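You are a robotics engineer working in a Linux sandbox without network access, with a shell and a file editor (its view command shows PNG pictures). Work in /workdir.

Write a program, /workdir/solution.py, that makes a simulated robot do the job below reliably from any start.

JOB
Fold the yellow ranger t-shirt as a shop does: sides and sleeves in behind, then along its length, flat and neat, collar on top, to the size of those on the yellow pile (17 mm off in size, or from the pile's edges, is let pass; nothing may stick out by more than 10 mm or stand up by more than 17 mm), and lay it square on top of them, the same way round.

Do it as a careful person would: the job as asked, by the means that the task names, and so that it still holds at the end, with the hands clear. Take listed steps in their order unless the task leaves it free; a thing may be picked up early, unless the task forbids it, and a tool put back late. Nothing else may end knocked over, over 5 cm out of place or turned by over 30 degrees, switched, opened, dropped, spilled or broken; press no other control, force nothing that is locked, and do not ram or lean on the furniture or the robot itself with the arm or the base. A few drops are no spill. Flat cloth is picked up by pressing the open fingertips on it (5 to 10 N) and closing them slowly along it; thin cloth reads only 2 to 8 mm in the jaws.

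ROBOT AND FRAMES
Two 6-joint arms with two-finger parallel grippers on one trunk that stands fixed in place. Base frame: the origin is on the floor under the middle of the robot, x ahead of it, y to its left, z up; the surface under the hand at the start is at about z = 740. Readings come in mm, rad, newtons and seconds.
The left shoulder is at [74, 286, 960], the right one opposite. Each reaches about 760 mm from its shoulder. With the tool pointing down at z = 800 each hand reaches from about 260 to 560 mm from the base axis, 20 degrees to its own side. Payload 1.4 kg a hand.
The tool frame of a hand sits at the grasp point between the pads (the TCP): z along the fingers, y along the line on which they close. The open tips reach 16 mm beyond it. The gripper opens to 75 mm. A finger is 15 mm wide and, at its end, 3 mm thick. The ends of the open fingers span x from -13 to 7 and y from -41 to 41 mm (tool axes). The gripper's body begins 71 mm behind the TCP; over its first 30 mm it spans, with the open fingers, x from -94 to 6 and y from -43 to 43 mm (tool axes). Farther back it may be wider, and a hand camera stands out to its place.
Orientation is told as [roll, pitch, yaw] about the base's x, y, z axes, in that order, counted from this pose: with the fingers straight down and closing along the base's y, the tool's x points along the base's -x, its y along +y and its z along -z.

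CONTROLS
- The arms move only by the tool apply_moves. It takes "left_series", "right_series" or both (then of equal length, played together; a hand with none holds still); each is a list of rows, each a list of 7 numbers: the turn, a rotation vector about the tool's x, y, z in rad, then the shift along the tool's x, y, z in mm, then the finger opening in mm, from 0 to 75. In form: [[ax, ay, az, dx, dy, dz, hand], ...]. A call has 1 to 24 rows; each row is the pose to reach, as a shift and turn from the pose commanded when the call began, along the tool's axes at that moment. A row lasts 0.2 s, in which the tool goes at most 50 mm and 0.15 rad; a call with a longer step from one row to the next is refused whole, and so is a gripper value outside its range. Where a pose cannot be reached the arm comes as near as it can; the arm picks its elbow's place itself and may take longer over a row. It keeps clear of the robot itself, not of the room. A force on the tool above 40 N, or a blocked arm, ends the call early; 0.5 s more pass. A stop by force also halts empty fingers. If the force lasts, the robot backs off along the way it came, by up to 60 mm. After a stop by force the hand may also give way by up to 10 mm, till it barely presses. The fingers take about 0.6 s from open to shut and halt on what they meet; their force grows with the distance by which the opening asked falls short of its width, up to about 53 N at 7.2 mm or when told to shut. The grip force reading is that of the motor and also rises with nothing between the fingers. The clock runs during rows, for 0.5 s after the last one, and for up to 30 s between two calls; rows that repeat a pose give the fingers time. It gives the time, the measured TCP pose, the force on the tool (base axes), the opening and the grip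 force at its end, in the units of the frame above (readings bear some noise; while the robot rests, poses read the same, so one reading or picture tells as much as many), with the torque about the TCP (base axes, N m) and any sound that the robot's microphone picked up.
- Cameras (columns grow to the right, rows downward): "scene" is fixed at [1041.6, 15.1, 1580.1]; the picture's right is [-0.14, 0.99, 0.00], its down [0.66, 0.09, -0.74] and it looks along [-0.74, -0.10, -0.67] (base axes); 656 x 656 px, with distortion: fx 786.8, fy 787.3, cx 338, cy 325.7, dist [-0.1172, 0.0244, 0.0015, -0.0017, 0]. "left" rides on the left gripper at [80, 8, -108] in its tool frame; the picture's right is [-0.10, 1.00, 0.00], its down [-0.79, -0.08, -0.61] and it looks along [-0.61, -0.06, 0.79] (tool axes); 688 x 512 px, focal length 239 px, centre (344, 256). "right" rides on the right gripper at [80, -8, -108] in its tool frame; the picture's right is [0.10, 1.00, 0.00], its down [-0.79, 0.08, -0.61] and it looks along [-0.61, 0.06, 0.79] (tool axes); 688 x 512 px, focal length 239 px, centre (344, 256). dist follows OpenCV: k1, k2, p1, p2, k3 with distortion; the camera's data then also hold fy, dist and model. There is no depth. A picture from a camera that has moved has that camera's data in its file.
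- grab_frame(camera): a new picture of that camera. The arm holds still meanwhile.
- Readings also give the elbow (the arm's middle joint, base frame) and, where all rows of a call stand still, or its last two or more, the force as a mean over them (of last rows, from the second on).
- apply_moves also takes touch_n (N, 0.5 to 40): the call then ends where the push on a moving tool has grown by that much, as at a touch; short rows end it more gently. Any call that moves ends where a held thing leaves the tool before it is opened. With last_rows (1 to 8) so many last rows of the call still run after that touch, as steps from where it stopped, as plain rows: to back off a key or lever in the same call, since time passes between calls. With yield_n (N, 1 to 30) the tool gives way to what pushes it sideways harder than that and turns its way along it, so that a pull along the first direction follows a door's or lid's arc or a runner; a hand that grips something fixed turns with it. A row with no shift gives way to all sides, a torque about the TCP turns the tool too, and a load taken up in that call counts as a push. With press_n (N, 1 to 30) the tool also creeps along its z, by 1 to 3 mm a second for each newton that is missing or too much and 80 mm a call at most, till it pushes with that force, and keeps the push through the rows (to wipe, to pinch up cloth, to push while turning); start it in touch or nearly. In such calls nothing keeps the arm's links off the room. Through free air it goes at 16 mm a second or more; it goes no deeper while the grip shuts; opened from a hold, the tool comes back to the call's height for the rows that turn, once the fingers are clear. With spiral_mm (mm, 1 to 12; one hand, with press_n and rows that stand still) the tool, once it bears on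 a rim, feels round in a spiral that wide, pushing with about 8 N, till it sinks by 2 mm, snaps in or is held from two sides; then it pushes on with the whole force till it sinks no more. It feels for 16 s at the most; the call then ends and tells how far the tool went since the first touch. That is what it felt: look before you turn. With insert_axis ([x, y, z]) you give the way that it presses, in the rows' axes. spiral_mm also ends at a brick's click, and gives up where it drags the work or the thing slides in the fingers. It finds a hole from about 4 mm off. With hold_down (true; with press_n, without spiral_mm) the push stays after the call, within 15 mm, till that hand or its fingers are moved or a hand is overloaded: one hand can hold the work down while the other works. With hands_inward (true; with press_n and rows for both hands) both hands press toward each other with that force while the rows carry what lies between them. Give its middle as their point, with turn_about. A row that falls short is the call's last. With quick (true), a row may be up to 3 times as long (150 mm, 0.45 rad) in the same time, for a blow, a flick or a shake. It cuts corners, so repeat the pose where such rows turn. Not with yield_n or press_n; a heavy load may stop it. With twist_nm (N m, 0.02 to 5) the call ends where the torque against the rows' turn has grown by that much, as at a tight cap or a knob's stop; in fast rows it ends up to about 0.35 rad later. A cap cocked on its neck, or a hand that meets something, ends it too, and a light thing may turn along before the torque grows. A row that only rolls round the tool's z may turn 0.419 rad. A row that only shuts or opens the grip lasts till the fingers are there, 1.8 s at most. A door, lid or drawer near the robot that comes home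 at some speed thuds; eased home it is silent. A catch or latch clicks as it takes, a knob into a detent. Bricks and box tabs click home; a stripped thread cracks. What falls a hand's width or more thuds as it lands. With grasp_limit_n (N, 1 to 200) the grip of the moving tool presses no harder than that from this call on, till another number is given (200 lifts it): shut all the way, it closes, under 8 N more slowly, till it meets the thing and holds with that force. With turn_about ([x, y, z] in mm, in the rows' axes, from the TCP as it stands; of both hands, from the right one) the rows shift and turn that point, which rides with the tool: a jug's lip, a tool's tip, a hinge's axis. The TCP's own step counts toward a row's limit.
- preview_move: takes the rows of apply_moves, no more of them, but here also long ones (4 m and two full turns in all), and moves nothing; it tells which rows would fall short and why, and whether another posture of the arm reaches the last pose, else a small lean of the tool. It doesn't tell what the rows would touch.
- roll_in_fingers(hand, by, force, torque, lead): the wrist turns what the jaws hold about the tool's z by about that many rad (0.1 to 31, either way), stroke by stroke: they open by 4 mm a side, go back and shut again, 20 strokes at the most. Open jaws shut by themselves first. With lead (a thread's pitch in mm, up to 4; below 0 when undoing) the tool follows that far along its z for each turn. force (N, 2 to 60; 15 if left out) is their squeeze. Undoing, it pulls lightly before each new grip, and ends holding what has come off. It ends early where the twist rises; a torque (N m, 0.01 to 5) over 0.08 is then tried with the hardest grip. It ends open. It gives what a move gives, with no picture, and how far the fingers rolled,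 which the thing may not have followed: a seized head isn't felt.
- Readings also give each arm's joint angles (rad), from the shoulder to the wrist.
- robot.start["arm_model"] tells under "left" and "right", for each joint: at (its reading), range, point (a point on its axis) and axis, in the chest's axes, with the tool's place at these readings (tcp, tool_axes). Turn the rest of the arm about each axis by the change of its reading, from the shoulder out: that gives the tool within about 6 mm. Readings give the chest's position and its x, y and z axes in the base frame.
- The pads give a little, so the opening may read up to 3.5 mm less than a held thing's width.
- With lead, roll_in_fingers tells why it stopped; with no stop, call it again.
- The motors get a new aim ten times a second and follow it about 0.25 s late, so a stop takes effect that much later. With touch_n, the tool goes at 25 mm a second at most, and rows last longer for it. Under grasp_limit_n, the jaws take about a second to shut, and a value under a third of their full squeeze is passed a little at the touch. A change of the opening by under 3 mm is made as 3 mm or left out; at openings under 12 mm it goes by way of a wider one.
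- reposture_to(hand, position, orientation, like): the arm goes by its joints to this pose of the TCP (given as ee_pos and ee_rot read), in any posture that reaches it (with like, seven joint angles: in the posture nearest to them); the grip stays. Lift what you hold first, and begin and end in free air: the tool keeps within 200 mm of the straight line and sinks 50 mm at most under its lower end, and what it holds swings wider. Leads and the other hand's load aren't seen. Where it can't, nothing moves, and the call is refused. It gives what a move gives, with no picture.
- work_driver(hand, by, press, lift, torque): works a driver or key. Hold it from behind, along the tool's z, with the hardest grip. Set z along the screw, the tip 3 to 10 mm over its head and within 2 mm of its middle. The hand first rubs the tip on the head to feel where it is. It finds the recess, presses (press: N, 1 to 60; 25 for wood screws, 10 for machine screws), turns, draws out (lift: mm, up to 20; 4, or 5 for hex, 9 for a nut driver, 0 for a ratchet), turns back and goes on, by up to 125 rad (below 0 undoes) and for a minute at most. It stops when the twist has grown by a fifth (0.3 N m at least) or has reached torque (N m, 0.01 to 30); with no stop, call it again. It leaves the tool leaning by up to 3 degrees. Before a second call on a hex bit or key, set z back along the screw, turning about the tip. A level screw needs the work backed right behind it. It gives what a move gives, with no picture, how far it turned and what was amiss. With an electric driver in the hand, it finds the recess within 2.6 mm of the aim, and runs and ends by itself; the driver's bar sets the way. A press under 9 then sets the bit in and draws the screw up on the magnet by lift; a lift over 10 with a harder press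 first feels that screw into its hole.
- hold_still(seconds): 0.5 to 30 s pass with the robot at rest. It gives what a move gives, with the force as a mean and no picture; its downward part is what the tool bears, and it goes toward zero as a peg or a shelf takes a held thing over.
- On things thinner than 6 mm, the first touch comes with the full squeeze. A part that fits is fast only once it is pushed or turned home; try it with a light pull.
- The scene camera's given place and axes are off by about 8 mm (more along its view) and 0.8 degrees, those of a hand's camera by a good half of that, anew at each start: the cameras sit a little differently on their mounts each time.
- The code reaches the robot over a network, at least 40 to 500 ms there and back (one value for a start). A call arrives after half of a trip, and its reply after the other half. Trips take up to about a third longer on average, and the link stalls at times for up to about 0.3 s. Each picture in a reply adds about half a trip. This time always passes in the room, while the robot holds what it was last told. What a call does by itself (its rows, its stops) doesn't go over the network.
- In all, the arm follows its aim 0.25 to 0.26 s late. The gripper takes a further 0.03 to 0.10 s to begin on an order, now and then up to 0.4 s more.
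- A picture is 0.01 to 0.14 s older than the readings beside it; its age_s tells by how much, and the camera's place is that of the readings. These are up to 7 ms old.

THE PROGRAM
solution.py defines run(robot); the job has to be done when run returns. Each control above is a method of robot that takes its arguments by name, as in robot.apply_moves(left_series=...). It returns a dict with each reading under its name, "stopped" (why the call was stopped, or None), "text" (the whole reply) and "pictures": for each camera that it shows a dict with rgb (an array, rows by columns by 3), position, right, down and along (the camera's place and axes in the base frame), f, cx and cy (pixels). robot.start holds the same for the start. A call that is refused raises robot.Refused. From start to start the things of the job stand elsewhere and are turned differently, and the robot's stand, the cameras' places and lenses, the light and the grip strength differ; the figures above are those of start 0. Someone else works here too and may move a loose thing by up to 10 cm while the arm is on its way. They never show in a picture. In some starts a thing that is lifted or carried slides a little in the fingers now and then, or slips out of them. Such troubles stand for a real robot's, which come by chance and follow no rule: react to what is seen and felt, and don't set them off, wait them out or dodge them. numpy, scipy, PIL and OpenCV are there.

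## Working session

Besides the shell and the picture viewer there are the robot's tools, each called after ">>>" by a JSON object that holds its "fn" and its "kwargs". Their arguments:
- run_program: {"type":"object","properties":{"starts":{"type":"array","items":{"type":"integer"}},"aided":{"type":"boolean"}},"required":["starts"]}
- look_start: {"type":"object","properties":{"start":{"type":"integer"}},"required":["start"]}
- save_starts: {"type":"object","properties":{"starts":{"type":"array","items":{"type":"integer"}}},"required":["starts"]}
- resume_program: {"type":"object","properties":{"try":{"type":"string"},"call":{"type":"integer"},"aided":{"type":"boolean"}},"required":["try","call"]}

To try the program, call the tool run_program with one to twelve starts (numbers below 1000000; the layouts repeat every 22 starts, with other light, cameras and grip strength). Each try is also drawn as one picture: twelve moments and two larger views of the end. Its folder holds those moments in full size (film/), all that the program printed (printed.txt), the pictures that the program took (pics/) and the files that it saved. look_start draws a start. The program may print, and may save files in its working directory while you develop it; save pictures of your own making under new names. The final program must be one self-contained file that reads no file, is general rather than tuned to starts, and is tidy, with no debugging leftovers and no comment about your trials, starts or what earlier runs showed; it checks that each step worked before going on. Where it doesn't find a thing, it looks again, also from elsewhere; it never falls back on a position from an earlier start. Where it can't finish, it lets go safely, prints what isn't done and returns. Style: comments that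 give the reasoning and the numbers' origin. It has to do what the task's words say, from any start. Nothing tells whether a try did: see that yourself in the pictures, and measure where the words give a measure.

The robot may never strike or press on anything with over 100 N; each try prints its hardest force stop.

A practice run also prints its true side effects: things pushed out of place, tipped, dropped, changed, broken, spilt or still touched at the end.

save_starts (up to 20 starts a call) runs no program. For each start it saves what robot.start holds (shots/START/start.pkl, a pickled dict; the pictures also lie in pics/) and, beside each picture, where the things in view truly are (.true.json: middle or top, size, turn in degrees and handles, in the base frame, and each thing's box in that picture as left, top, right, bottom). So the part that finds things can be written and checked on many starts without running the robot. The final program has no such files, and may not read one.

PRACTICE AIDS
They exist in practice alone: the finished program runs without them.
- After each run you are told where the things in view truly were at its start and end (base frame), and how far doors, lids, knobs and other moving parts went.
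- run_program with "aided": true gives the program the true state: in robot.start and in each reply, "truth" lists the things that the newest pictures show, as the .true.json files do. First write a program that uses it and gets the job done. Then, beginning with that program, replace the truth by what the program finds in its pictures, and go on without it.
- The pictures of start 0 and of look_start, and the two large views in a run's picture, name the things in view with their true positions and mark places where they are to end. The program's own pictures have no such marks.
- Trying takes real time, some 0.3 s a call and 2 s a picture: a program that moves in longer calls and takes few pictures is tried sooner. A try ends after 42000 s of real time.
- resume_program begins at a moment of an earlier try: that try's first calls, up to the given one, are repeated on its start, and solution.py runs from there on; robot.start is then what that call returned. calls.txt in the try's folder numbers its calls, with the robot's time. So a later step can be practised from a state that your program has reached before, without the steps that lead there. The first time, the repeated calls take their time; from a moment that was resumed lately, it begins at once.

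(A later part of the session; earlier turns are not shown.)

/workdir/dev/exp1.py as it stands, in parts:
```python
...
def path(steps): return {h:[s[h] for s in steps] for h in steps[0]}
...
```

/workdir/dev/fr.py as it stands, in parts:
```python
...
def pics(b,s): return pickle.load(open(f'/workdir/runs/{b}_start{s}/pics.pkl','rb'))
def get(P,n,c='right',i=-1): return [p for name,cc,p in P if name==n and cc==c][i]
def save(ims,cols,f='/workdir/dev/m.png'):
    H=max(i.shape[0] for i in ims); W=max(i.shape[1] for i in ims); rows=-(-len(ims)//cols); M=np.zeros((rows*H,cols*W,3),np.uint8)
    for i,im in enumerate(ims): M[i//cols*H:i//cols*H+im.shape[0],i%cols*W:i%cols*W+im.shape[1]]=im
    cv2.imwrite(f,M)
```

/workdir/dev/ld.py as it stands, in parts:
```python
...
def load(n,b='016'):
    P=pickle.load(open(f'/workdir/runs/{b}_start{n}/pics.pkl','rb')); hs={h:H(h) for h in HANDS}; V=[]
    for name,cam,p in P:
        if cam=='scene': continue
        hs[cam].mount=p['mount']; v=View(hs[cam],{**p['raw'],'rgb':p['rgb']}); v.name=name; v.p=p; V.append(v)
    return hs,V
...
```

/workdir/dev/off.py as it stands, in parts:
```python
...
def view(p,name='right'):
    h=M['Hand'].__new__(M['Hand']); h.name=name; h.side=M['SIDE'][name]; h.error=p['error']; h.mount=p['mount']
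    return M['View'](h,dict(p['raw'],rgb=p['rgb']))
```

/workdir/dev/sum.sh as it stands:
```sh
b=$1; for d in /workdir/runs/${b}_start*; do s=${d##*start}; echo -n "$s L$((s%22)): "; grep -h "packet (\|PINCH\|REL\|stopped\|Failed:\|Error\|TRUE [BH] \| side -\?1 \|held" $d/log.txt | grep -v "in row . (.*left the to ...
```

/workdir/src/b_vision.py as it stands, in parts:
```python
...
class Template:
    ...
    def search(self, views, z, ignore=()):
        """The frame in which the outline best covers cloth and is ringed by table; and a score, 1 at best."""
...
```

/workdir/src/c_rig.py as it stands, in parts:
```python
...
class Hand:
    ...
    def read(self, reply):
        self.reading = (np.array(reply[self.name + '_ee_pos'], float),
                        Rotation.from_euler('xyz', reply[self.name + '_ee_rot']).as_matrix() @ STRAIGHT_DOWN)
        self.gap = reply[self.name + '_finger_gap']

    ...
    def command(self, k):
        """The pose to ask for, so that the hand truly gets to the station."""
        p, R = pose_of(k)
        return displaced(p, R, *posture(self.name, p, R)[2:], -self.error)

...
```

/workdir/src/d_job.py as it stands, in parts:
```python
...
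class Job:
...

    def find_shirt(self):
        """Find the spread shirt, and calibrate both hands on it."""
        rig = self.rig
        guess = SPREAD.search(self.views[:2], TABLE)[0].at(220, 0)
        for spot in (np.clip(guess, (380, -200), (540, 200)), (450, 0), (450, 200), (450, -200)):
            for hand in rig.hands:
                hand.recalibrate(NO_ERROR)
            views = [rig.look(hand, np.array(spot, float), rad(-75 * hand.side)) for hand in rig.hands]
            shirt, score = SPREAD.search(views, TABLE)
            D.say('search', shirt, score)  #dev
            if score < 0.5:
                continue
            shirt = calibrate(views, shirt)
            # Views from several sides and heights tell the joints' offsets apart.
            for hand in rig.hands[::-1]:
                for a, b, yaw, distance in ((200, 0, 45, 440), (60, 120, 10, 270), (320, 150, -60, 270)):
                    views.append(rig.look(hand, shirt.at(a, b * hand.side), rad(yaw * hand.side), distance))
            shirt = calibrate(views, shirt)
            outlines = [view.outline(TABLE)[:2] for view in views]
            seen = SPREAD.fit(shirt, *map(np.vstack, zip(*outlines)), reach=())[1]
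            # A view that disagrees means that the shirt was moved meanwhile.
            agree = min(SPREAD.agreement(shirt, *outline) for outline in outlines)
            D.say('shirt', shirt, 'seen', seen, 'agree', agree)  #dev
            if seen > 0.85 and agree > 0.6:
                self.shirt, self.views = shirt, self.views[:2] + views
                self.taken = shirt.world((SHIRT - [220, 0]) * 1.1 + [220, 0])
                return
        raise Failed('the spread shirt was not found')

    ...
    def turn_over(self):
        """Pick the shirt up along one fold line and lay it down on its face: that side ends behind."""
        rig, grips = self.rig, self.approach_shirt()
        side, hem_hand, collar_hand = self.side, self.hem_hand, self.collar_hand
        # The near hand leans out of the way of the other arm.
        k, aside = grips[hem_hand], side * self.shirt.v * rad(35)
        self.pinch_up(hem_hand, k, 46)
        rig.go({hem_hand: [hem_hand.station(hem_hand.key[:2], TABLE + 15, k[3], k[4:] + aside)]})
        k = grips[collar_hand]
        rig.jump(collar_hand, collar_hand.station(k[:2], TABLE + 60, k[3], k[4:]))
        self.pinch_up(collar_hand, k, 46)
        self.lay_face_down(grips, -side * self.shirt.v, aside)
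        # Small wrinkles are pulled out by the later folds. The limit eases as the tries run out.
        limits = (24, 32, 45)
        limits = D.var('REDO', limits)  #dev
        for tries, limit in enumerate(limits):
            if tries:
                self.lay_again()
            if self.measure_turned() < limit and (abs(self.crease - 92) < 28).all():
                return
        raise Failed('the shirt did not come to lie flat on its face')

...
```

View /workdir/dev/m.png

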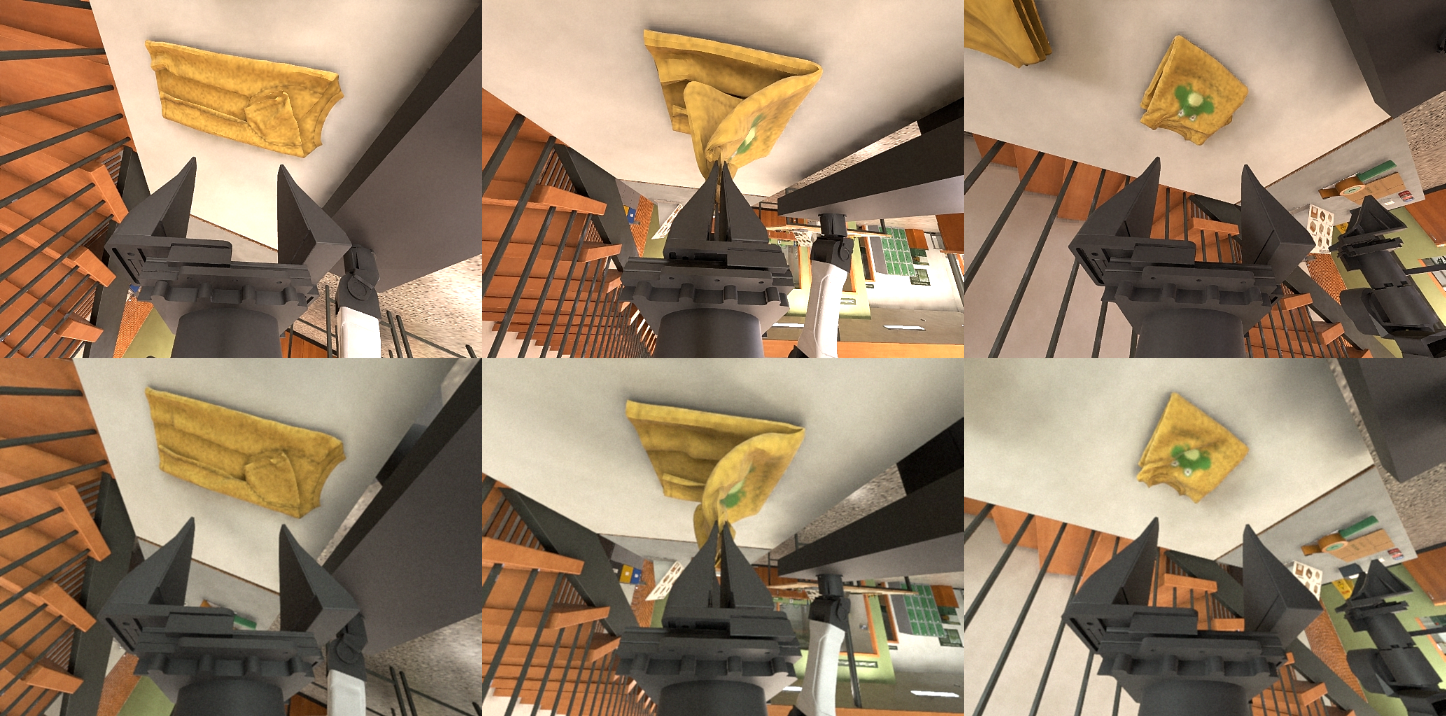

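```bash
cd /workdir; cat > dev/slv.py <<'E'
import sys,glob,re,ast,numpy as np
# second sleeve's tip in the frame of the hem, b positive toward the sleeve's own side
for b in sys.argv[1:]:
  for d in sorted(glob.glob(f'/workdir/runs/{b}_start*')):
    T=open(d+'/log.txt').read(); s=d.split('start')[1]
    G=lambda n:[(np.array(ast.literal_eval(m[0])),np.array(ast.literal_eval(m[1])),np.array(ast.literal_eval(m[2]))) for m in re.findall(r'TRUE '+n+r' top \S+ c (\S+) own (\S+) neck (\S+)',T)]
    if not G('H'): continue
    m=re.search(r' side (-?1)',T)
    if not m:
        f=re.search(r'RESUMED (\S+)/state',T); m=re.search(r' side (-?1)',open(f[1]+'/log.txt').read())
    sd=int(m[1]); i=3 if sd<0 else 2; out=[]
    st=re.findall(r'strip \((\S+),(\S+) (\S+)\)',T)[-1]; th=np.radians(float(st[2])+180); u=np.array([np.cos(th),np.sin(th)]); v=np.array([-u[1],u[0]])*-sd
    for n in('R','halfH','H'):
        if not G(n): continue
        c,o,nk=G(n)[-1]; out.append('%s %4d %4d %3d'%(n,(o[i,:2]-c[:2])@u,(o[i,:2]-c[:2])@v,o[i,2]-740))
    j=5-i; print(b,s,'%2d'%sd,' | '.join(out),'| first %4d %4d'%((o[j,:2]-c[:2])@u,(o[j,:2]-c[:2])@v),re.findall(r'TRUE H top (\d+)',T)[-1])
E
python3 dev/slv.py 040 041 042 043 044
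```

```text
Traceback (most recent call last):
  File "/workdir/dev/slv.py", line 12, in <module>
    st=re.findall(r'strip \((\S+),(\S+) (\S+)\)',T)[-1]; th=np.radians(float(st[2])+180); u=np.array([np.cos(th),np.sin(th)]); v=np.array([-u[1],u[0]])*-sd
       ~~~~~~~~~~~~~~~~~~~~~~~~~~~~~~~~~~~~~~~~~~~~^^^^
IndexError: list index out of range
```

```bash
cd /workdir; sed -i "s/st=re.findall(r'strip \\\\((\\\\S+),(\\\\S+) (\\\\S+)\\\\)',T)\[-1\]; th=np.radians(float(st\[2\])+180)/th=np.radians(float(re.findall(r'TRUE H .* hd (\\\\S+)',T)[-1]))/" dev/slv.py; grep -n "th=" dev/slv.py | cut -c1-120; python3 dev/slv.py 038 039 040 041 042 043 044
```

```text
12:    th=np.radians(float(re.findall(r'TRUE H .* hd (\S+)',T)[-1])); u=np.array([np.cos(th),np.sin(th)]); v=np.array([-
038 4282  1 H   32  -11  11 | first   17   45 781
039 4282  1 H   32  -11  11 | first   17   45 781
040 4282  1 H   32  -11  11 | first   17   45 781
041 4832  1 R -101  -42  19 | halfH   45  -20  72 | H   36  -10   5 | first    9   43 777
041 4843 -1 R -101  -34  19 | halfH  -32   42   9 | H  -55   50   9 | first   27   57 784
041 4883 -1 R -110  -39  17 | halfH   32   75  25 | H   10   78  15 | first   -1  -77 785
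041 4896 -1 R  -89  -33  25 | halfH   63   18  78 | H   51    5   6 | first   20   44 795
041 4917  1 R  -97  -39  18 | halfH   50   64  35 | H   31   57   8 | first    0   34 779
041 4932  1 R -109  -42  17 | halfH   36  -16  90 | H   55  -13   5 | first   19   49 781
041 4959 -1 R  -99  -47  21 | halfH   34  -21  62 | H   39   -6  11 | first   32   47 782
041 4979  1 R -105  -47  19 | halfH   31  107  31 | H   15  105   7 | first   29  -29 788
041 5007  1 R  -93  -57  19 | halfH   50   49  24 | H   32   40   9 | first   29   49 783
041 5032  1 R  -95  -36  17 | halfH  -14   89   8 | H  -30   87   7 | first    9  -13 796
041 5046  1 R  -96  -51  16 | halfH   33  -11  41 | H   10    0   5 | first   33   48 781
041 5066 -1 R -104  -52  18 | halfH   28  111  20 | H    1  114   1 | first   37   50 779
042 5082  1 R -109  -45  18 | halfH    0   82  19 | H  -24   81  15 | first    1  -64 781
042 5128  1 R -101  -33  12 | halfH   29   33  18 | H    5   23   9 | first   -5  -31 783
042 5153 -1 R -102  -40  18 | halfH   46   41  22 | H   17   42   9 | first   23   30 783
042 5177  1 R -100  -57  18 | halfH   35   -8  70 | H   43   -3   5 | first  -38  -22 781
042 5200  1 R -110  -39  13 | halfH   33  -28  79 | H   38  -30   9 | first   39   56 786
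042 5223 -1 R  -98  -52  25 | halfH   38  -25  62 | H   29  -20   4 | first   34   52 784
042 5246 -1 R  -96  -48  19 | halfH   30  -31  62 | H   32  -32   9 | first   41   44 777
042 5273  1 R -115  -38  17 | halfH   67   39  52 | H   48   -3   5 | first  -18    9 776
042 5297  1 R  -99  -41  18 | halfH   48   82  30 | H   31   74  10 | first  -22  -17 778
042 5321 -1 R  -45   -9  28 | halfH   13   58  20 | H   -9   57  17 | first   34   44 792
042 5344  1 R -108  -49  16 | halfH   12  -39  68 | H   19  -38   9 | first   47   35 789
043 5369  1 R  -95  -53  17 | halfH   33  -26  71 | H   36  -22   5 | first   39   39 777
043 5393 -1 R -100  -50  19 | halfH   51    4  31 | H   29    6  11 | first   20   29 785
043 5416  1 R -102  -53  21 | halfH   28   70  19 | H    3   72  14 | first   10   44 777
043 5440 -1 R -100  -45  19 | halfH   62   22  45 | H   44   13  14 | first   27   31 777
043 5489  1 R  -98  -40  22 | halfH   32  -17  54 | H   25  -13   4 | first   31   41 787
043 5514  1 R -103  -51  17 | halfH   22  -21  76 | H   42  -24   5 | first    0  -13 784
043 5561  1 R -102  -48  17 | halfH   33  -30  63 | H   30  -30   5 | first   35   51 776
043 5585 -1 R -101  -51  18 | halfH   26   75  22 | H   10   76  11 | first   38   45 780
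043 5609 -1 R  -96  -41  22 | halfH   11   87  20 | H   -8   87   9 | first   25   41 780
044 5610  1 R -108  -39  18 | halfH   40  -24  81 | H   44  -14   5 | first   22   39 785
044 5615 -1 R -104  -32  20 | halfH   35   63  23 | H    4   60   9 | first   29   40 780
044 5622 -1 R -101  -44  22 | halfH   30  -24  85 | H   45  -17   5 | first   43   47 780
044 5625  1 R -112  -47  16 | halfH   63   -9  82 | H   58  -13   9 | first   51   56 780
044 5641 -1 R -108  -32  17 | halfH   55   85  39 | H   24  101   5 | first   32   38 781
044 5651 -1 R  -89  -62  17 | halfH   56   32  34 | H   28   18   5 | first   38   37 777
044 5652  1 R -104  -38  15 | halfH  -22   48   9 | H  -44   50   8 | first   48   34 780
044 5653 -1 R -106  -49  16 | halfH   38   67  21 | H    6   68   9 | first   36  -31 783
044 5657 -1 R -108  -45  17 | halfH   21  119  20 | H    2  121   1 | first   47  -43 778
044 5661  1 R -105  -46  18 | halfH   21   72  13 | H    0   76   9 | first    8   23 784
044 5668  1 R -102  -48  19 | halfH   67   16  45 | H   36    0   5 | first   37   41 773
```

```bash
cd /workdir; grep -h "each\|packet (" runs/044_*/log.txt | sed -E 's/^ *[0-9.]+ w *[0-9]+ //' | paste - - | cut -c1-170; grep -h "shirt (\|search\|TRUE [HR] \|AT \|pile (\|PILE" runs/044_start5651/log.txt | sed -E 's/^ *[0-9.]+ w *[0-9]+ //' | cut -c1-260; grep -h -B3 -A2 "stopped" runs/044_start{5652,5610,5625}/log.txt | cut -c1-260
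```

```text
fold_in_half/release | l 532,141,747 e -13,1,-14 F 7,-2,-2 g 30.0 | r 559,-31,774 e 11,12,13 F -17,-9,3 g 29.6 stopped in row 2 (right hand): the arm was blocked; the com
packet (361,31 5.6) 221 x 195 [(98, -98), (99, -99), (94, -95)]	each [(347,31 0.2) 208 x 200, (347,38 -3.5) 207 x 200]
packet (347,34 -1.6) 208 x 199 [(99, -98), (101, -101), (99, -99)]	pat_flat/placed | r 212,-285,1035 e 20,4,-1 F 3,0,2 g 74.7  ['right hand out of reach, approached as fa
pat_flat/placed | r 212,-284,1035 e 20,5,-1 F 3,0,1 g 74.7  ['right hand out of reach, approached as far as the arm can: row 3 (row 3: joint 4 at its end (1 is at the sho
packet (349,36 -7.5) 218 x 191 [(96, -96), (95, -95), (93, -96)]	each [(352,44 4.7) 223 x 200, (357,46 2.2) 226 x 195]
packet (355,46 2.8) 226 x 196 [(98, -98), (103, -99), (96, -98)]	each [(343,36 0.7) 206 x 201, (345,46 -1.9) 201 x 203]
packet (344,40 -0.7) 204 x 195 [(97, -97), (107, -99), (95, -96)]	fold_in_half/release | l 532,141,766 e 1,-5,5 F -13,1,1 g 30.5 | r 529,-43,774 e 6,3,13 F -1,0,2 g 29.5 
each [(318,69 -0.2) 202 x 192, (338,66 -4.7) 216 x 199]	packet (323,67 -3.3) 205 x 201 [(101, -104), (102, -101), (93, -100)]
each [(341,39 -3.2) 219 x 205, (344,48 -7.7) 218 x 196]	packet (342,43 -5.4) 218 x 199 [(99, -99), (102, -104), (100, -100)]
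each [(347,42 -6.6) 210 x 195, (346,53 -10.4) 211 x 200]	packet (347,46 -7.9) 209 x 193 [(98, -96), (98, -97), (94, -94)]
fold_in_half/release | l 527,175,767 e 4,-3,6 F -13,0,1 g 30.2 | r 536,-7,775 e 6,8,14 F -8,-2,2 g 30.2  ["right hand out of reach, approached as far as the arm can: row 
packet (338,73 1.3) 211 x 203 [(95, -101), (117, -103), (99, -101)]	each [(347,42 0.1) 218 x 203, (346,45 -0.2) 220 x 202]
packet (346,42 0.7) 219 x 201 [(101, -102), (100, -101), (102, -104)]	each [(346,51 3.6) 213 x 197, (345,64 -0.9) 215 x 195]
packet (346,58 1.6) 214 x 191 [(96, -95), (95, -96), (94, -95)]	
search (320,-92 -6.0) 0.7210285663604736
shirt (312,-35 -4.6) seen 1.0 agree 0.9841269841269841
pile search (496,-492 -30.0) 0.7796756029129028 [ 477.25082873 -479.09392265]
pile (399,-436 -31.2) 220 x 177 [90.  4.]
TRUE hangS top 1114.0 c [202,-54,984] own [[180,160,844],[147,152,1052],[209,-152,957],[266,-112,776]] neck [218,-217,985] hd 11.9 sides [33,408,39,396] cor [[226,-235],[259,-235],[178,165],[141,152]] pile ('[500,-491,792]', -32.0)
TRUE S top 768.0 c [460,-9,745] own [[292,189,742],[486,223,753],[447,-121,748],[282,-124,741]] neck [523,-193,742] hd 3.6 sides [310,415,258,322] cor [[286,-135],[593,-182],[540,230],[285,187]] pile ('[500,-491,792]', -32.0)
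TRUE hangS top 1126.0 c [213,-74,994] own [[195,153,855],[139,119,1088],[201,-185,984],[268,-178,780]] neck [237,-267,1022] hd 10.2 sides [7,435,69,421] cor [[243,-284],[248,-279],[200,154],[137,124]] pile ('[500,-491,792]', -32.0)
TRUE S top 763.0 c [454,-31,744] own [[284,172,742],[490,191,756],[455,-151,750],[264,-181,743]] neck [518,-218,742] hd 3.5 sides [355,404,262,346] cor [[255,-174],[610,-186],[540,212],[281,172]] pile ('[500,-491,792]', -32.0)
TRUE B top 768.0 c [478,-17,747] own [[416,192,762],[479,196,756],[444,-138,752],[545,-101,759]] neck [504,-213,742] hd 10.0 sides [171,408,179,414] cor [[430,-220],[598,-185],[531,218],[354,187]] pile ('[500,-491,792]', -32.0)
TRUE R top 767.0 c [443,49,747] own [[659,86,760],[659,11,755],[325,99,751],[349,-7,757]] neck [243,50,742] hd 1.6 sides [412,185,423,172] cor [[258,-46],[670,-41],[670,144],[247,126]] pile ('[500,-491,792]', -32.0)
TRUE halfH top 898.0 c [410,57,781] own [[506,95,759],[507,18,755],[421,94,827],[469,85,774]] neck [400,53,878] hd 1.1 sides [190,186,192,190] cor [[327,-41],[517,-34],[516,152],[324,149]] pile ('[500,-491,792]', -32.0)
PILE home (503,-487 -33.0) (5, -5, 2) (0, -5, 1)
TRUE H top 777.0 c [438,56,752] own [[505,87,755],[509,21,748],[479,91,759],[468,72,745]] neck [547,35,742] hd -4.3 sides [206,176,214,197] cor [[542,-47],[557,129],[344,157],[336,-40]] pile ('[500,-491,792]', -32.0)
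pile search (496,-492 -30.0) 0.7620733380317688 [ 476.88176796 -480.32044199]
pile (400,-438 -31.1) 219 x 177 [88.  3.]
pile search (512,-228 -174.0) 0.7150819301605225 [ 482.42129105 -235.13476784]
pile (397,-254 9.7) 217 x 177 [87.  4.]
PILE pushed (519,-226 9.0) (5, 1, 1) (-7, -2, 0)
TRUE hang top 1022.0 c [431,-239,953] own [[471,-185,991],[492,-264,990],[450,-198,982],[454,-217,959]] neck [523,-223,989] hd 11.8 sides [142,200,133,195] cor [[389,-350],[529,-322],[484,-127],[354,-158]] pile ('[512,-229,792]', 9.0)
AT [-1. -3.] [-0. -0.] 16 14
TRUE one top 835.0 c [520,-229,814] own [[578,-173,817],[600,-247,809],[554,-183,821],[544,-209,807]] neck [629,-205,791] hd 13.2 sides [203,194,204,197] cor [[448,-349],[646,-301],[602,-112],[403,-157]] pile ('[512,-227,792]', 10.0)
TRUE pat top 833.0 c [520,-230,814] own [[579,-174,816],[600,-247,809],[554,-183,819],[544,-209,807]] neck [629,-205,790] hd 13.1 sides [207,192,207,197] cor [[447,-349],[649,-300],[605,-113],[402,-157]] pile ('[512,-227,792]', 10.0)
pile search (512,-236 -168.0) 0.7928169369697571 [ 521.60997732 -237.01814059]
pile (396,-266 12.3) 231 x 198 [129.   2.]
pile search (496,-492 -30.0) 0.8051812648773193 [ 505.05948373 -502.43546577]
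pile (393,-439 -29.7) 231 x 197 [129.   1.]
PILE pushed (504,-482 -32.0) (6, -2, 0) (0, -4, 0)
PILE end (504,-482 -32.0) (6, -2, 0) (0, -4, 0)
137.1 w2411 PUSH (482,-558 -13.1) (463,-278 10.9) a 10 way [90.  0.] to 1.0 lean [ 8. -8.]
140.9 w2413 push_pile/jump | r 458,-686,850 e -4,-1,-1 F -9,9,-2 g 75.0  
142.5 w2415 bring_pile_near/push_pile | r 460,-684,763 e -3,-1,4 F -4,4,1 g 75.0  
144.2 w2416 bring_pile_near/push_pile | r 467,-664,746 e -2,-5,-3 F -1,2,1 g 75.0 stopped in row 3 (right hand): the arm was blocked (hand on something  
148.6 w2429 bring_pile_near/push_pile | r 490,-373,740 e -1,-6,-5 F 8,-5,-3 g 75.0  
150.2 w2431 bring_pile_near/push_pile | r 494,-399,845 e -3,2,-10 F 2,0,-2 g 75.0  
--
119.1 w2401 TRUE halfH top 901.0 c [424,35,784] own [[525,67,753],[523,7,757],[463,62,821],[446,-5,812]] neck [414,40,884] hd 7.1 sides [174,181,179,187] cor [[360,-68],[533,-42],[514,138],[336,118]] pile ('[354,-588,792]', -30.0)
119.1 w2401 drawn [-87.8266742060073, -79.31098710775547]
121.3 w2484 carry_out/fold_in_half | l 530,134,767 e 0,-6,6 F -14,0,1 g 3.7 | r 547,-33,776 e 14,13,15 F -14,-4,2 g 3.7  
122.8 w2545 fold_in_half/release | l 532,141,747 e -13,1,-14 F 7,-2,-2 g 30.0 | r 559,-31,774 e 11,12,13 F -17,-9,3 g 29.6 stopped in row 2 (right hand): the arm was blocked; the commanded pose ["right hand out of reach, approached as far as the arm can: row 2
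124.4 w2600 fold_in_half/release | l 550,143,836 e 7,1,10 F -6,0,-1 g 30.0 | r 571,-32,847 e 1,-2,-7 F 3,0,-2 g 29.7  
124.4 w2600 STATE bring_pile_near
--
236.4 w4840 push_pile/jump | r 322,-334,846 e 1,1,-1 F 5,2,1 g 74.8  
238.0 w4855 put_pile_back/push_pile | r 324,-332,759 e 2,2,2 F 0,0,3 g 74.8  
239.2 w4886 put_pile_back/push_pile | r 329,-353,748 e 2,3,1 F 0,3,2 g 74.8  
241.5 w4973 put_pile_back/push_pile | r 342,-456,751 e 1,38,5 F 0,0,1 g 74.8 stopped in row 9 (right hand): the force on the tool passed its limit  
243.3 w5036 put_pile_back/push_pile | r 334,-502,849 e -3,3,-8 F 1,-1,-5 g 74.8  
245.0 w5042 find_pile/jump | r 370,-547,1049 e 0,0,1 F -4,2,-3 g 74.8  
```

```bash
cd /workdir; python3 - <<'E'
import sys; sys.path.insert(0,'dev')
from fr import *
ims=[]
P=pics('044','5655')
for n,c,p in P:
    if n in('S','lay_again','hangS'):
        im=np.clip(p['rgb'][...,::-1]*1.3,0,255).astype(np.uint8)
        if c=='scene': im=im[100:520,80:640]
        im=cv2.resize(im,(360,268),interpolation=cv2.INTER_AREA); cv2.putText(im,n+c,(3,12),0,0.45,(0,0,255),1); ims.append(im)
save(ims,4)
E
grep -h "TRUE\|edge\|PINCH\|PATH" runs/044_start5655/log.txt | sed -E 's/^ *[0-9.]+ w *[0-9]+ //; s/ hd .*//' 
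```

```text
PINCH right op 46 gap 3.5
PINCH left op 46 gap 4.2
TRUE hangS top 1127.0 c [198,72,994] own [[148,-145,1072],[189,-163,874],[263,165,777],[198,183,966]] neck [234,251,1007]
TRUE S top 767.0 c [465,23,745] own [[485,-214,749],[295,-177,742],[281,176,741],[463,139,747]] neck [534,208,742]
edge right 86.04966579533468
PINCH right op 38 gap 2.4
edge left 87.04003860757844
PINCH left op 38 gap 3.5
TRUE hangS top 1132.0 c [206,91,987] own [[153,-133,1051],[175,-66,859],[265,188,791],[205,187,990]] neck [225,263,1039]
TRUE S top 784.0 c [445,46,747] own [[471,-192,745],[296,-96,742],[274,186,742],[458,126,784]] neck [532,218,742]
edge right 86.39895971409226
PINCH right op 38 gap 3.1
edge left 89.50227457918506
PINCH left op 38 gap 3.1
TRUE hangS top 1126.0 c [207,90,982] own [[166,-137,1067],[174,-82,851],[272,191,782],[178,186,995]] neck [250,268,1034]
TRUE S top 775.0 c [446,49,746] own [[487,-197,745],[286,-105,742],[274,197,742],[464,131,770]] neck [533,223,742]
```

View /workdir/dev/m.png

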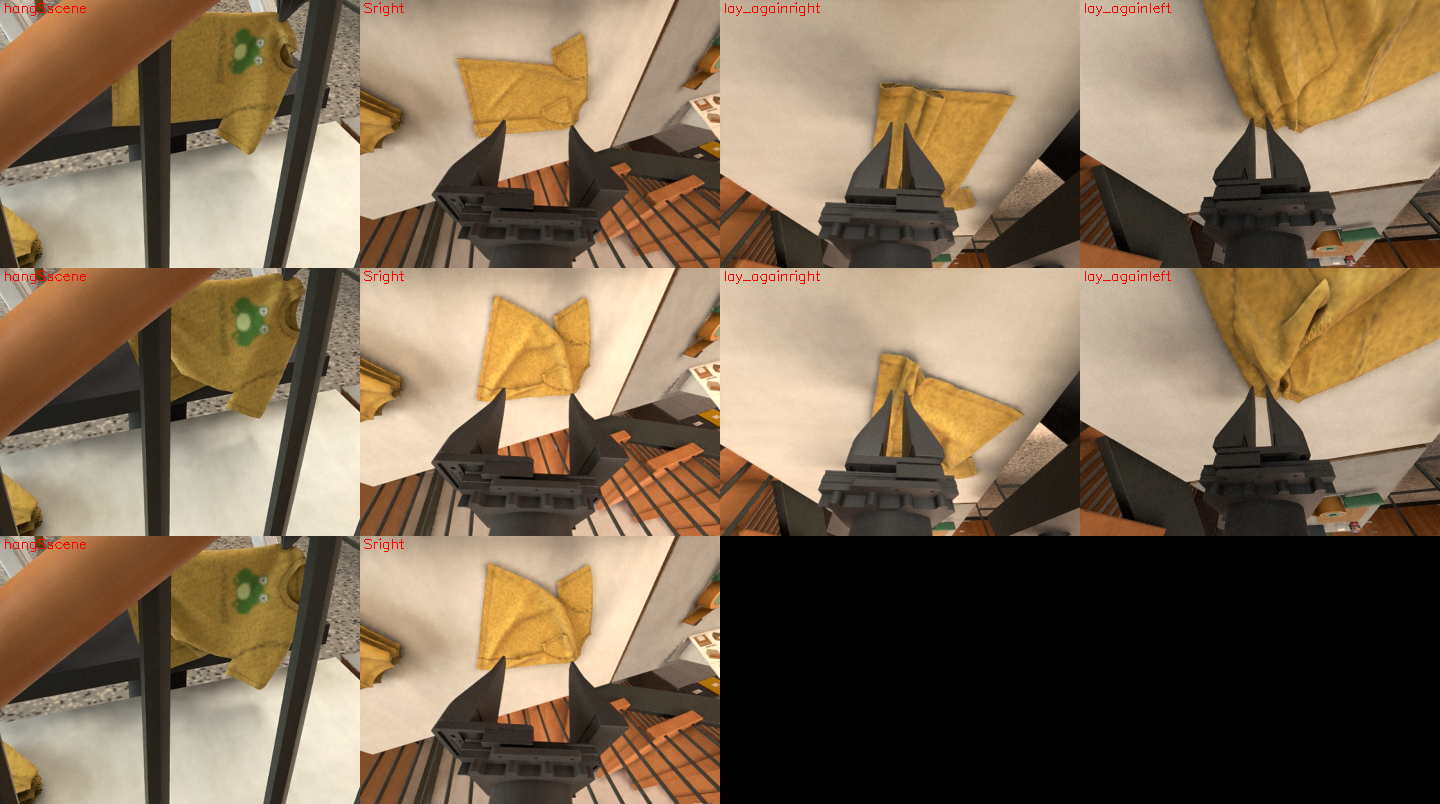

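```bash
cd /workdir; grep -h -A12 "STATE bring_pile_near" runs/044_start5651/log.txt | cut -c1-200; python3 - <<'E'
import sys; sys.path.insert(0,'dev')
from fr import *
np.set_printoptions(precision=1,suppress=True,linewidth=200)
import glob
for d in sorted(glob.glob('runs/044_start*')):
    s=d.split('start')[1]; P=pics('044',s)
    for c in('left','right'):
        e=[p for n,cc,p in P if cc==c][-1]['error']; print(s,c[0],np.degrees(e[:6]),e[6:9],np.degrees(e[9:12]),round(e[12]*100,1),e[13:])
P=pics('044','5651'); ims=[]
for n,c,p in P:
    if n in('find_shirt','measure','H'):
        im=np.clip(p['rgb'][...,::-1]*1.3,0,255).astype(np.uint8); im=cv2.resize(im,(360,268),interpolation=cv2.INTER_AREA); cv2.putText(im,n+c,(3,12),0,0.45,(0,0,255),1); ims.append(im); print(n,c,p['key'][:3],np.degrees(p['key'][3:]))
save(ims,4)
E
```

```text
178.4 w3636 STATE bring_pile_near
180.0 w3637 park/jump | r 305,-430,1009 e 5,0,-1 F 3,-1,2 g 29.5  
181.4 w3639 measure/jump | l 374,69,1052 e 20,-15,-2 F 4,-3,2 g 30.5  
182.8 w3640 measure_packet/measure | l 360,80,1054 e 6,-5,1 F 4,-4,4 g 75.0  
184.6 w3643 park/jump | l 301,428,1007 e 1,-2,-3 F 6,2,4 g 75.0  
186.2 w3644 measure/jump | r 341,-31,1045 e -1,-2,1 F -6,-7,-8 g 29.5  
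187.6 w3645 measure_packet/measure | r 341,-30,1046 e -1,-1,1 F -3,-2,-2 g 75.0  
187.6 w3646 each [(318,69 -0.2) 202 x 192, (338,66 -4.7) 216 x 199]
187.6 w3646 packet (323,67 -3.3) 205 x 201 [(101, -104), (102, -101), (93, -100)]
187.6 w3646 PILE home (503,-487 -33.0) (5, -5, 2) (0, -5, 1)
187.6 w3646 TRUE H top 777.0 c [438,56,752] own [[505,87,755],[509,21,748],[479,91,759],[468,72,745]] neck [547,35,742] hd -4.3 sides [206,176,214,197] cor [[542,-47],[557,129],[344,157],[336,-40]] pi
189.4 w3647 find_pile/jump | r 441,-436,1029 e 0,1,1 F -3,1,-3 g 75.0  
189.4 w3648 pile search (496,-492 -30.0) 0.7620733380317688 [ 476.88176796 -480.32044199]
5610 l [ 1.7  0.3 -0.5 -3.1  1.1 -0.9] [-4.9  1.4  4. ] [-0.4 -0.6 -0.1] -1.1 [ 0.3 -5.5 -1.8]
5610 r [-1.2  1.8 -2.6  5.4 -1.7 -0.2] [-3.7  0.4  1.2] [ 0.5  0.3 -0.2] -1.7 [-0.3  5.5 -3.4]
5615 l [ 0.2  0.4 -1.   0.2  0.   0.9] [-3.7 -0.1  4.9] [-0.9 -0.6 -0.1] -1.5 [-0.1  0.6 -3. ]
5615 r [-0.3  0.4 -0.5  0.3 -0.4  0.7] [-10.4   4.5   8.5] [-0.2  0.3  0. ] -1.1 [ 0.1 -0.6 -1. ]
5622 l [ 0.5  0.2 -1.2 -2.5  1.9  0.8] [-7.   0.2  6.9] [-0.4 -0.3  0. ] -1.4 [ 0.1 -0.1 -2.5]
5622 r [-0.4  0.3 -0.6 -0.6 -0.7  1.3] [ 2.2 -1.2 -3.2] [-0.3 -0.1 -0.2] -1.2 [-0.1  0.1 -3.1]
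5625 l [ 0.7  0.6 -0.4 -0.6  1.1  2.3] [-0.4 -1.   7.1] [-0.2 -0.3  0.2] -1.1 [-0.  -2.9 -1. ]
5625 r [-0.9  0.5 -1.2  4.3 -1.3  4.2] [ 0.5 -0.8 -2.8] [-0.2  0.3  0.1] -1.6 [ 0.   2.9 -0.8]
5641 l [ 0.8  0.1 -0.8  1.   0.9  4. ] [-11.5   1.1   4.3] [-0.6  0.1  0.3] -1.8 [ 0.1 -2.7 -3.6]
5641 r [-0.5  0.3 -0.6 -2.6 -0.8  2.4] [-0.3  1.7  2.5] [-0.4  0.5  0.2] -1.0 [-0.1  2.7 -0.3]
5651 l [-0.3  0.5  0.5  5.4 -1.5 -1.8] [ 3.6  2.5 -4.6] [-0.6 -0.1 -0.1] -1.2 [-0.2  4.2  1.1]
5651 r [-0.3  0.2 -0.8 -0.2 -0.6  5.1] [-6.1 -1.8  1.1] [-0.3  0.1 -0.1] -1.0 [ 0.2 -4.2 -3.5]
5652 l [-0.   0.  -0.2 -1.6 -0.5  6. ] [-5.5 -3.4 -1.6] [ 0.3 -0.3  0. ] -0.1 [-0.4 -2.1 -4.1]
5652 r [-1.   0.4  0.2  5.3 -0.5 -3.1] [3.1 2.9 1.3] [ 0.  -0.2 -0.2] -2.1 [0.4 2.1 0.9]
5653 l [ 1.1 -0.2 -0.4  2.3  3.4  1.5] [-2.2 -3.4 -4.2] [0.  0.1 0.2] -0.6 [ 0.2 -1.2 -1.2]
5653 r [-0.6  0.5 -1.2  4.9 -2.4  1.2] [-0.4  2.5 -3.3] [-0.1  0.5  0.1] -0.9 [-0.2  1.2 -3.2]
5655 l [ 0.   0.1 -0.2  1.5 -2.1  0.9] [-3.4  0.  -0.4] [-0.5 -0.   0.1] -1.1 [-0.1  0.5 -0.4]
5655 r [-0.2  0.3 -1.1 -0.5 -0.1 -0.3] [0.4 2.1 3.2] [-0.3  0.2 -0.1] -1.4 [ 0.1 -0.5 -2.6]
5657 l [ 0.2  0.2 -0.8  0.9 -1.4 -1.4] [-5.7 -0.4  0.3] [-0.   0.2  0.2] -1.3 [-0.1  0.5 -1.7]
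5657 r [-0.5  0.5 -0.8  4.3 -1.4  2.6] [ 0.6  2.6 -3.6] [ 0.   0.1 -0.1] -0.6 [ 0.1 -0.5 -1.7]
5661 l [ 0.2  0.3 -0.1  2.1 -1.4  0.9] [-5.1 -3.3  1.7] [-0.3 -0.3  0.1] -1.2 [-0.4 -1.6 -1.4]
5661 r [-0.7  0.3 -0.4 -3.8 -1.4 -2.4] [-5.5  5.1  2.6] [-0.1  0.4  0. ] -1.4 [ 0.4  1.6 -1.8]
5668 l [ 0.2  0.1 -1.   1.8  0.   0.6] [-2.4 -2.6  1.7] [-0.3 -0.2  0.1] -0.9 [-0.1  0.9 -2. ]
5668 r [-0.5  0.1 -0.3 -0.9  0.4  1.3] [-4.  -0.5  3.4] [-0.1  0.3 -0. ] -1.0 [ 0.1 -0.9 -2.5]
find_shirt left [ 397.6   -5.2 1024.5] [-75.   20.9  -7.3]
find_shirt right [ 406.1  -53.9 1031.5] [75.  19.1  1.7]
find_shirt right [ 464.2 -139.6 1034.9] [-45.   10.4  17.6]
find_shirt right [ 423.  -164.6  876.3] [-10.  -10.8   1.9]
find_shirt right [ 579.  -170.9  874.2] [60.  21.7 -5.3]
find_shirt left [ 474.7   45.7 1030.9] [ 45.    8.5 -20.4]
find_shirt left [442.1  78.4 875.2] [ 10.  -10.8  -1.9]
find_shirt left [590.6  61.4 872.9] [-60.   26.8  -2.3]
measure left [ 353.9   84.7 1053.3] [-30.    9.1  -7.9]
H right [ 341.1  -28.6 1044.1] [30.  11.6 15.6]
```

View /workdir/dev/m.png

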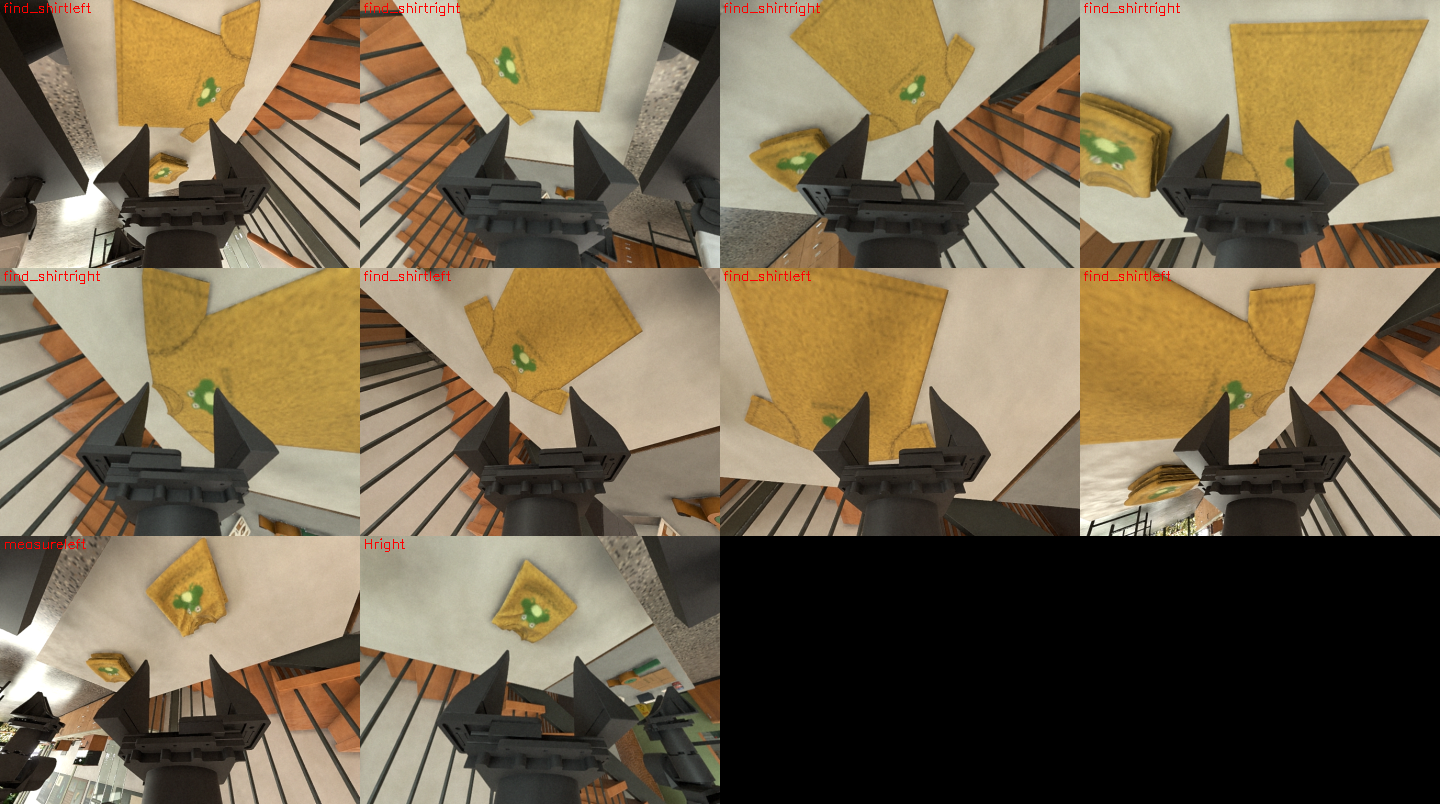

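```bash
cd /workdir; grep -h "/jump" runs/04[34]_*/log.txt | awk '{split($8,e,","); m=sqrt(e[1]^2+e[2]^2+e[3]^2); if(m>13) print}' | cut -c1-120 | head -40; grep -h "/jump" runs/04[34]_*/log.txt | wc -l; cat dev/off.py; grep -n "measure\|reposture\|grab" runs/044_start5651/calls.txt | sed -n 1,3p
```

```text
154.8 w3007 grip_side/jump | r 487,-8,789 e -4,-1,-14 F 1,2,0 g 6.2  
172.7 w3128 grip_side/jump | r 498,-19,790 e -3,-2,-13 F 4,2,-2 g 8.4  
199.4 w3440 grip_side/jump | r 514,-31,789 e -4,-1,-14 F 1,2,-2 g 6.7  
108.4 w2093 measure/jump | r 355,18,1053 e 0,5,16 F 1,2,4 g 13.0  
181.4 w3639 measure/jump | l 374,69,1052 e 20,-15,-2 F 4,-3,2 g 30.5  
162.2 w2760 grip_side/jump | r 484,-35,770 e -2,-2,-13 F 3,2,-4 g 5.5  
194.5 w3660 grip_side/jump | r 492,4,771 e -5,-2,-12 F 0,0,-2 g 6.5  
1019
import sys,os,glob,re; sys.path.insert(0,'/workdir/dev')
from fr import *
os.makedirs('/tmp/dry_start0',exist_ok=True); os.chdir('/tmp/dry_start0'); M={}; exec(open('/workdir/solution.py').read(),M)
def view(p,name='right'):
    h=M['Hand'].__new__(M['Hand']); h.name=name; h.side=M['SIDE'][name]; h.error=p['error']; h.mount=p['mount']
    return M['View'](h,dict(p['raw'],rgb=p['rgb']))
1:1 1.6 s reposture_to
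2:2 2.9 s reposture_to
3:3 3.0 s grab_frame
```

```bash
cd /workdir; python3 - <<'E'
import sys; sys.path.insert(0,'dev')
from off import *
np.set_printoptions(precision=2,suppress=True,linewidth=200)
for d in sorted(glob.glob('/workdir/runs/044_start*')):
    s=d.split('start')[1]; P=pics('044',s)
    for n,c,p in P:
        if n in('measure',) or (s=='5651' and c=='left'):
            v=view(p,c); q=M['posture'](c,*v.tool); qc=M['posture'](c,*v.hand.command(p['key']))
            print(s,n,c,round(q[0]),q[1],'cmd',qc[1],'age',p['raw'].get('age_s'))
import pickle
st=pickle.load(open(glob.glob('/workdir/shots/*/start.pkl')[0],'rb')); print([ (j['range']) for j in st['arm_model']['left']['joints']] if 'joints' in st['arm_model']['left'] else st['arm_model']['left'])
E
```

```text
5610 measure left 450 [-0.61  0.23  1.26  1.38 -0.02 -0.04] cmd [-0.61  0.23  1.25  1.39 -0.01 -0.05] age 0.087
5615 measure left 460 [-0.6   0.26  1.18  1.41 -0.03 -0.1 ] cmd [-0.61  0.25  1.19  1.42 -0.02 -0.1 ] age 0.034
5622 measure left 466 [-0.62  0.32  1.13  1.46 -0.01 -0.11] cmd [-0.62  0.32  1.13  1.47 -0.   -0.11] age 0.031
5625 measure left 468 [-0.61  0.3   1.11  1.43 -0.02 -0.12] cmd [-0.62  0.31  1.12  1.44 -0.01 -0.13] age 0.091
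5641 measure left 452 [-0.62  0.2   1.25  1.38 -0.01 -0.15] cmd [-0.62  0.2   1.26  1.39 -0.01 -0.16] age 0.075
5651 find_shirt left 495 [-0.85  0.6   0.81  1.38  0.18  0.48] cmd [-0.85  0.61  0.81  1.38  0.19  0.49] age 0.046
5651 find_shirt left 493 [-0.39  0.6   0.85  1.31 -0.27 -1.18] cmd [-0.39  0.61  0.83  1.32 -0.28 -1.19] age 0.024
5651 find_shirt left 496 [-0.44  1.    0.8   1.34 -0.13 -0.6 ] cmd [-0.45  0.99  0.76  1.45 -0.12 -0.59] age 0.023
5651 find_shirt left 493 [-0.54  0.97  0.84  0.82  0.18  0.56] cmd [-0.55  0.96  0.84  0.82  0.19  0.57] age 0.034
5651 approach_shirt left 496 [-1.    1.06  0.8   1.03  0.08 -0.88] cmd [-1.    1.08  0.79  1.04  0.09 -0.89] age 0.036
5651 lay_again left 391 [-0.39  0.62  1.66  0.76 -0.01  1.01] cmd [-0.39  0.61  1.65  0.77 -0.02  1.01] age 0.052
5651 fold_second_side left 301 [-0.72  0.28  2.14  0.6  -0.03  0.68] cmd [-0.72  0.3   2.14  0.59 -0.02  0.68] age 0.025
5651 fold_in_half left 176 [-0.53 -0.15  2.69  0.17 -0.49  0.95] cmd [-0.53 -0.16  2.7   0.17 -0.5   0.97] age 0.032
5651 fold_in_half left 345 [-0.29  0.24  1.92  0.66 -0.59  1.23] cmd [-0.28  0.25  1.92  0.67 -0.57  1.25] age 0.053
5651 measure left 478 [-0.64  0.34  1.01  1.45 -0.04 -0.09] cmd [-0.64  0.33  1.04  1.46 -0.04 -0.09] age 0.025
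5651 grip_side left 444 [-0.26  0.8   1.31  0.9  -0.17 -0.17] cmd [-0.26  0.81  1.28  0.91 -0.18 -0.18] age 0.05
5652 measure left 466 [-0.59  0.29  1.13  1.44 -0.06 -0.18] cmd [-0.6   0.3   1.13  1.46 -0.05 -0.18] age 0.052
5653 measure left 475 [-0.66  0.35  1.05  1.46  0.04 -0.14] cmd [-0.66  0.35  1.05  1.47  0.04 -0.15] age 0.025
5657 measure left 455 [-0.57  0.21  1.22  1.45 -0.04 -0.02] cmd [-0.57  0.21  1.22  1.45 -0.03 -0.02] age 0.018
5661 measure left 462 [-0.62  0.26  1.16  1.38 -0.06 -0.11] cmd [-0.62  0.26  1.16  1.38 -0.05 -0.11] age 0.05
5668 measure left 466 [-0.61  0.29  1.13  1.45 -0.02 -0.09] cmd [-0.61  0.29  1.12  1.46 -0.01 -0.09] age 0.045
{'at': [0.26669, 0.21363, 0.0, 1.69524, 1.22452, 1.56382, 0.26546], 'range': [[-2.58309, 3.01942], [-1.53589, 2.05949], [0.0, 0.0], [0.03491, 3.05433], [-1.53589, 1.53589], [0.03491, 3.10669], [-2.05949, 2.05949]], 'point': [[60.0, 300.0, -40.9], [79.3, 294.7, 0.0], [79.3, 294.7, 0.0], [133.3, 280.0, 258.0], [375.4, 213.8, 233.3], [414.1, 203.3, 159.7], [376.2, 213.4, 124.0]], 'axis': [[0.0, 0.0, -1.0], [0.2635, 0.9647, 0.0], [0.0, 0.0, 0.0], [0.2635, 0.9647, 0.0], [0.2635, 0.9647, 0.0], [0.9646, -0.2635, 0.0082], [-0.0061, 0.009, 0.9999]], 'slides': [False, False, False, False, False, False, False], 'tcp': [333.0, 212.2, -7.2], 'tool_axes': [[-1.0, 0.0011, -0.0061], [0.0011, 1.0, -0.009], [0.0061, -0.009, -0.9999]]}
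```

```bash
cd /workdir; python3 - <<'E'
import sys; sys.path.insert(0,'dev')
from off import *
np.set_printoptions(precision=2,suppress=True,linewidth=200)
for d in sorted(glob.glob('/workdir/runs/044_start*')):
    s=d.split('start')[1]; P=pics('044',s); out=[]
    for c in('left','right'):
      e=[p for n,cc,p in P if cc==c][-1]['error']
      for n,cc,p in P:
        if cc==c:
            v=view(p,c); q=M['posture'](c,*v.tool)[1][3]
            if q+e[3]>1.50: out.append('%s %s %.2f+%.2f'%(c[0],n,q,e[3]))
    print(s,out)
E
grep -n -B2 -A3 "181.4 s" runs/044_start5651/calls.txt; grep -h "each" runs/044_start5610/log.txt | tail -1
```

```text
5610 ['r find_shirt 1.48+0.09', 'r find_shirt 1.47+0.09', 'r find_pile 1.43+0.09', 'r S 1.45+0.09', 'r R 1.42+0.09', 'r H 1.42+0.09', 'r find_pile 1.41+0.09', 'r find_pile 1.44+0.09', 'r one 1.46+0.09', 'r one2 1.48+0.09', 'r pat 1.46+0.09', 'r pat2 1.47+0.09', 'r find_pile 1.43+0.09', 'r find_pile 1.43+0.09']
5615 ['r one2 1.52+0.01', 'r pat2 1.52+0.01']
5622 []
5625 ['r find_shirt 1.43+0.07', 'r find_shirt 1.44+0.07', 'r S 1.44+0.07', 'r R 1.43+0.07', 'r find_pile 1.43+0.07', 'r one 1.47+0.07', 'r one2 1.47+0.07', 'r pat 1.48+0.07', 'r pat2 1.48+0.07', 'r find_pile 1.43+0.07', 'r find_pile 1.46+0.07', 'r find_pile 1.43+0.07']
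5641 []
5651 ['l measure 1.45+0.09']
5652 ['r find_shirt 1.42+0.09', 'r find_pile 1.42+0.09', 'r S 1.43+0.09', 'r H 1.44+0.09', 'r find_pile 1.43+0.09', 'r one 1.43+0.09', 'r one2 1.44+0.09', 'r pat 1.44+0.09', 'r pat2 1.44+0.09', 'r find_pile 1.44+0.09']
5653 ['l find_shirt 1.46+0.04', 'l measure 1.46+0.04', 'r find_pile 1.43+0.09', 'r S 1.48+0.09', 'r R 1.46+0.09', 'r H 1.42+0.09', 'r find_pile 1.43+0.09', 'r one 1.46+0.09', 'r one2 1.48+0.09', 'r pat 1.48+0.09', 'r pat2 1.48+0.09', 'r find_pile 1.44+0.09']
5655 []
5657 ['r find_shirt 1.45+0.08', 'r find_pile 1.43+0.08', 'r one 1.43+0.08', 'r one2 1.46+0.08', 'r pat 1.42+0.08', 'r pat2 1.46+0.08', 'r find_pile 1.44+0.08', 'r find_pile 1.46+0.08']
5661 []
5668 []
127-127 178.4 s apply_moves
128-128 180.0 s reposture_to
129:129 181.4 s reposture_to
130-130 182.8 s apply_moves
131-131 183.0 s grab_frame
132-132 184.6 s reposture_to
132.8 w2609 each [(360,27 7.6) 219 x 199, (361,33 3.7) 224 x 195]
```

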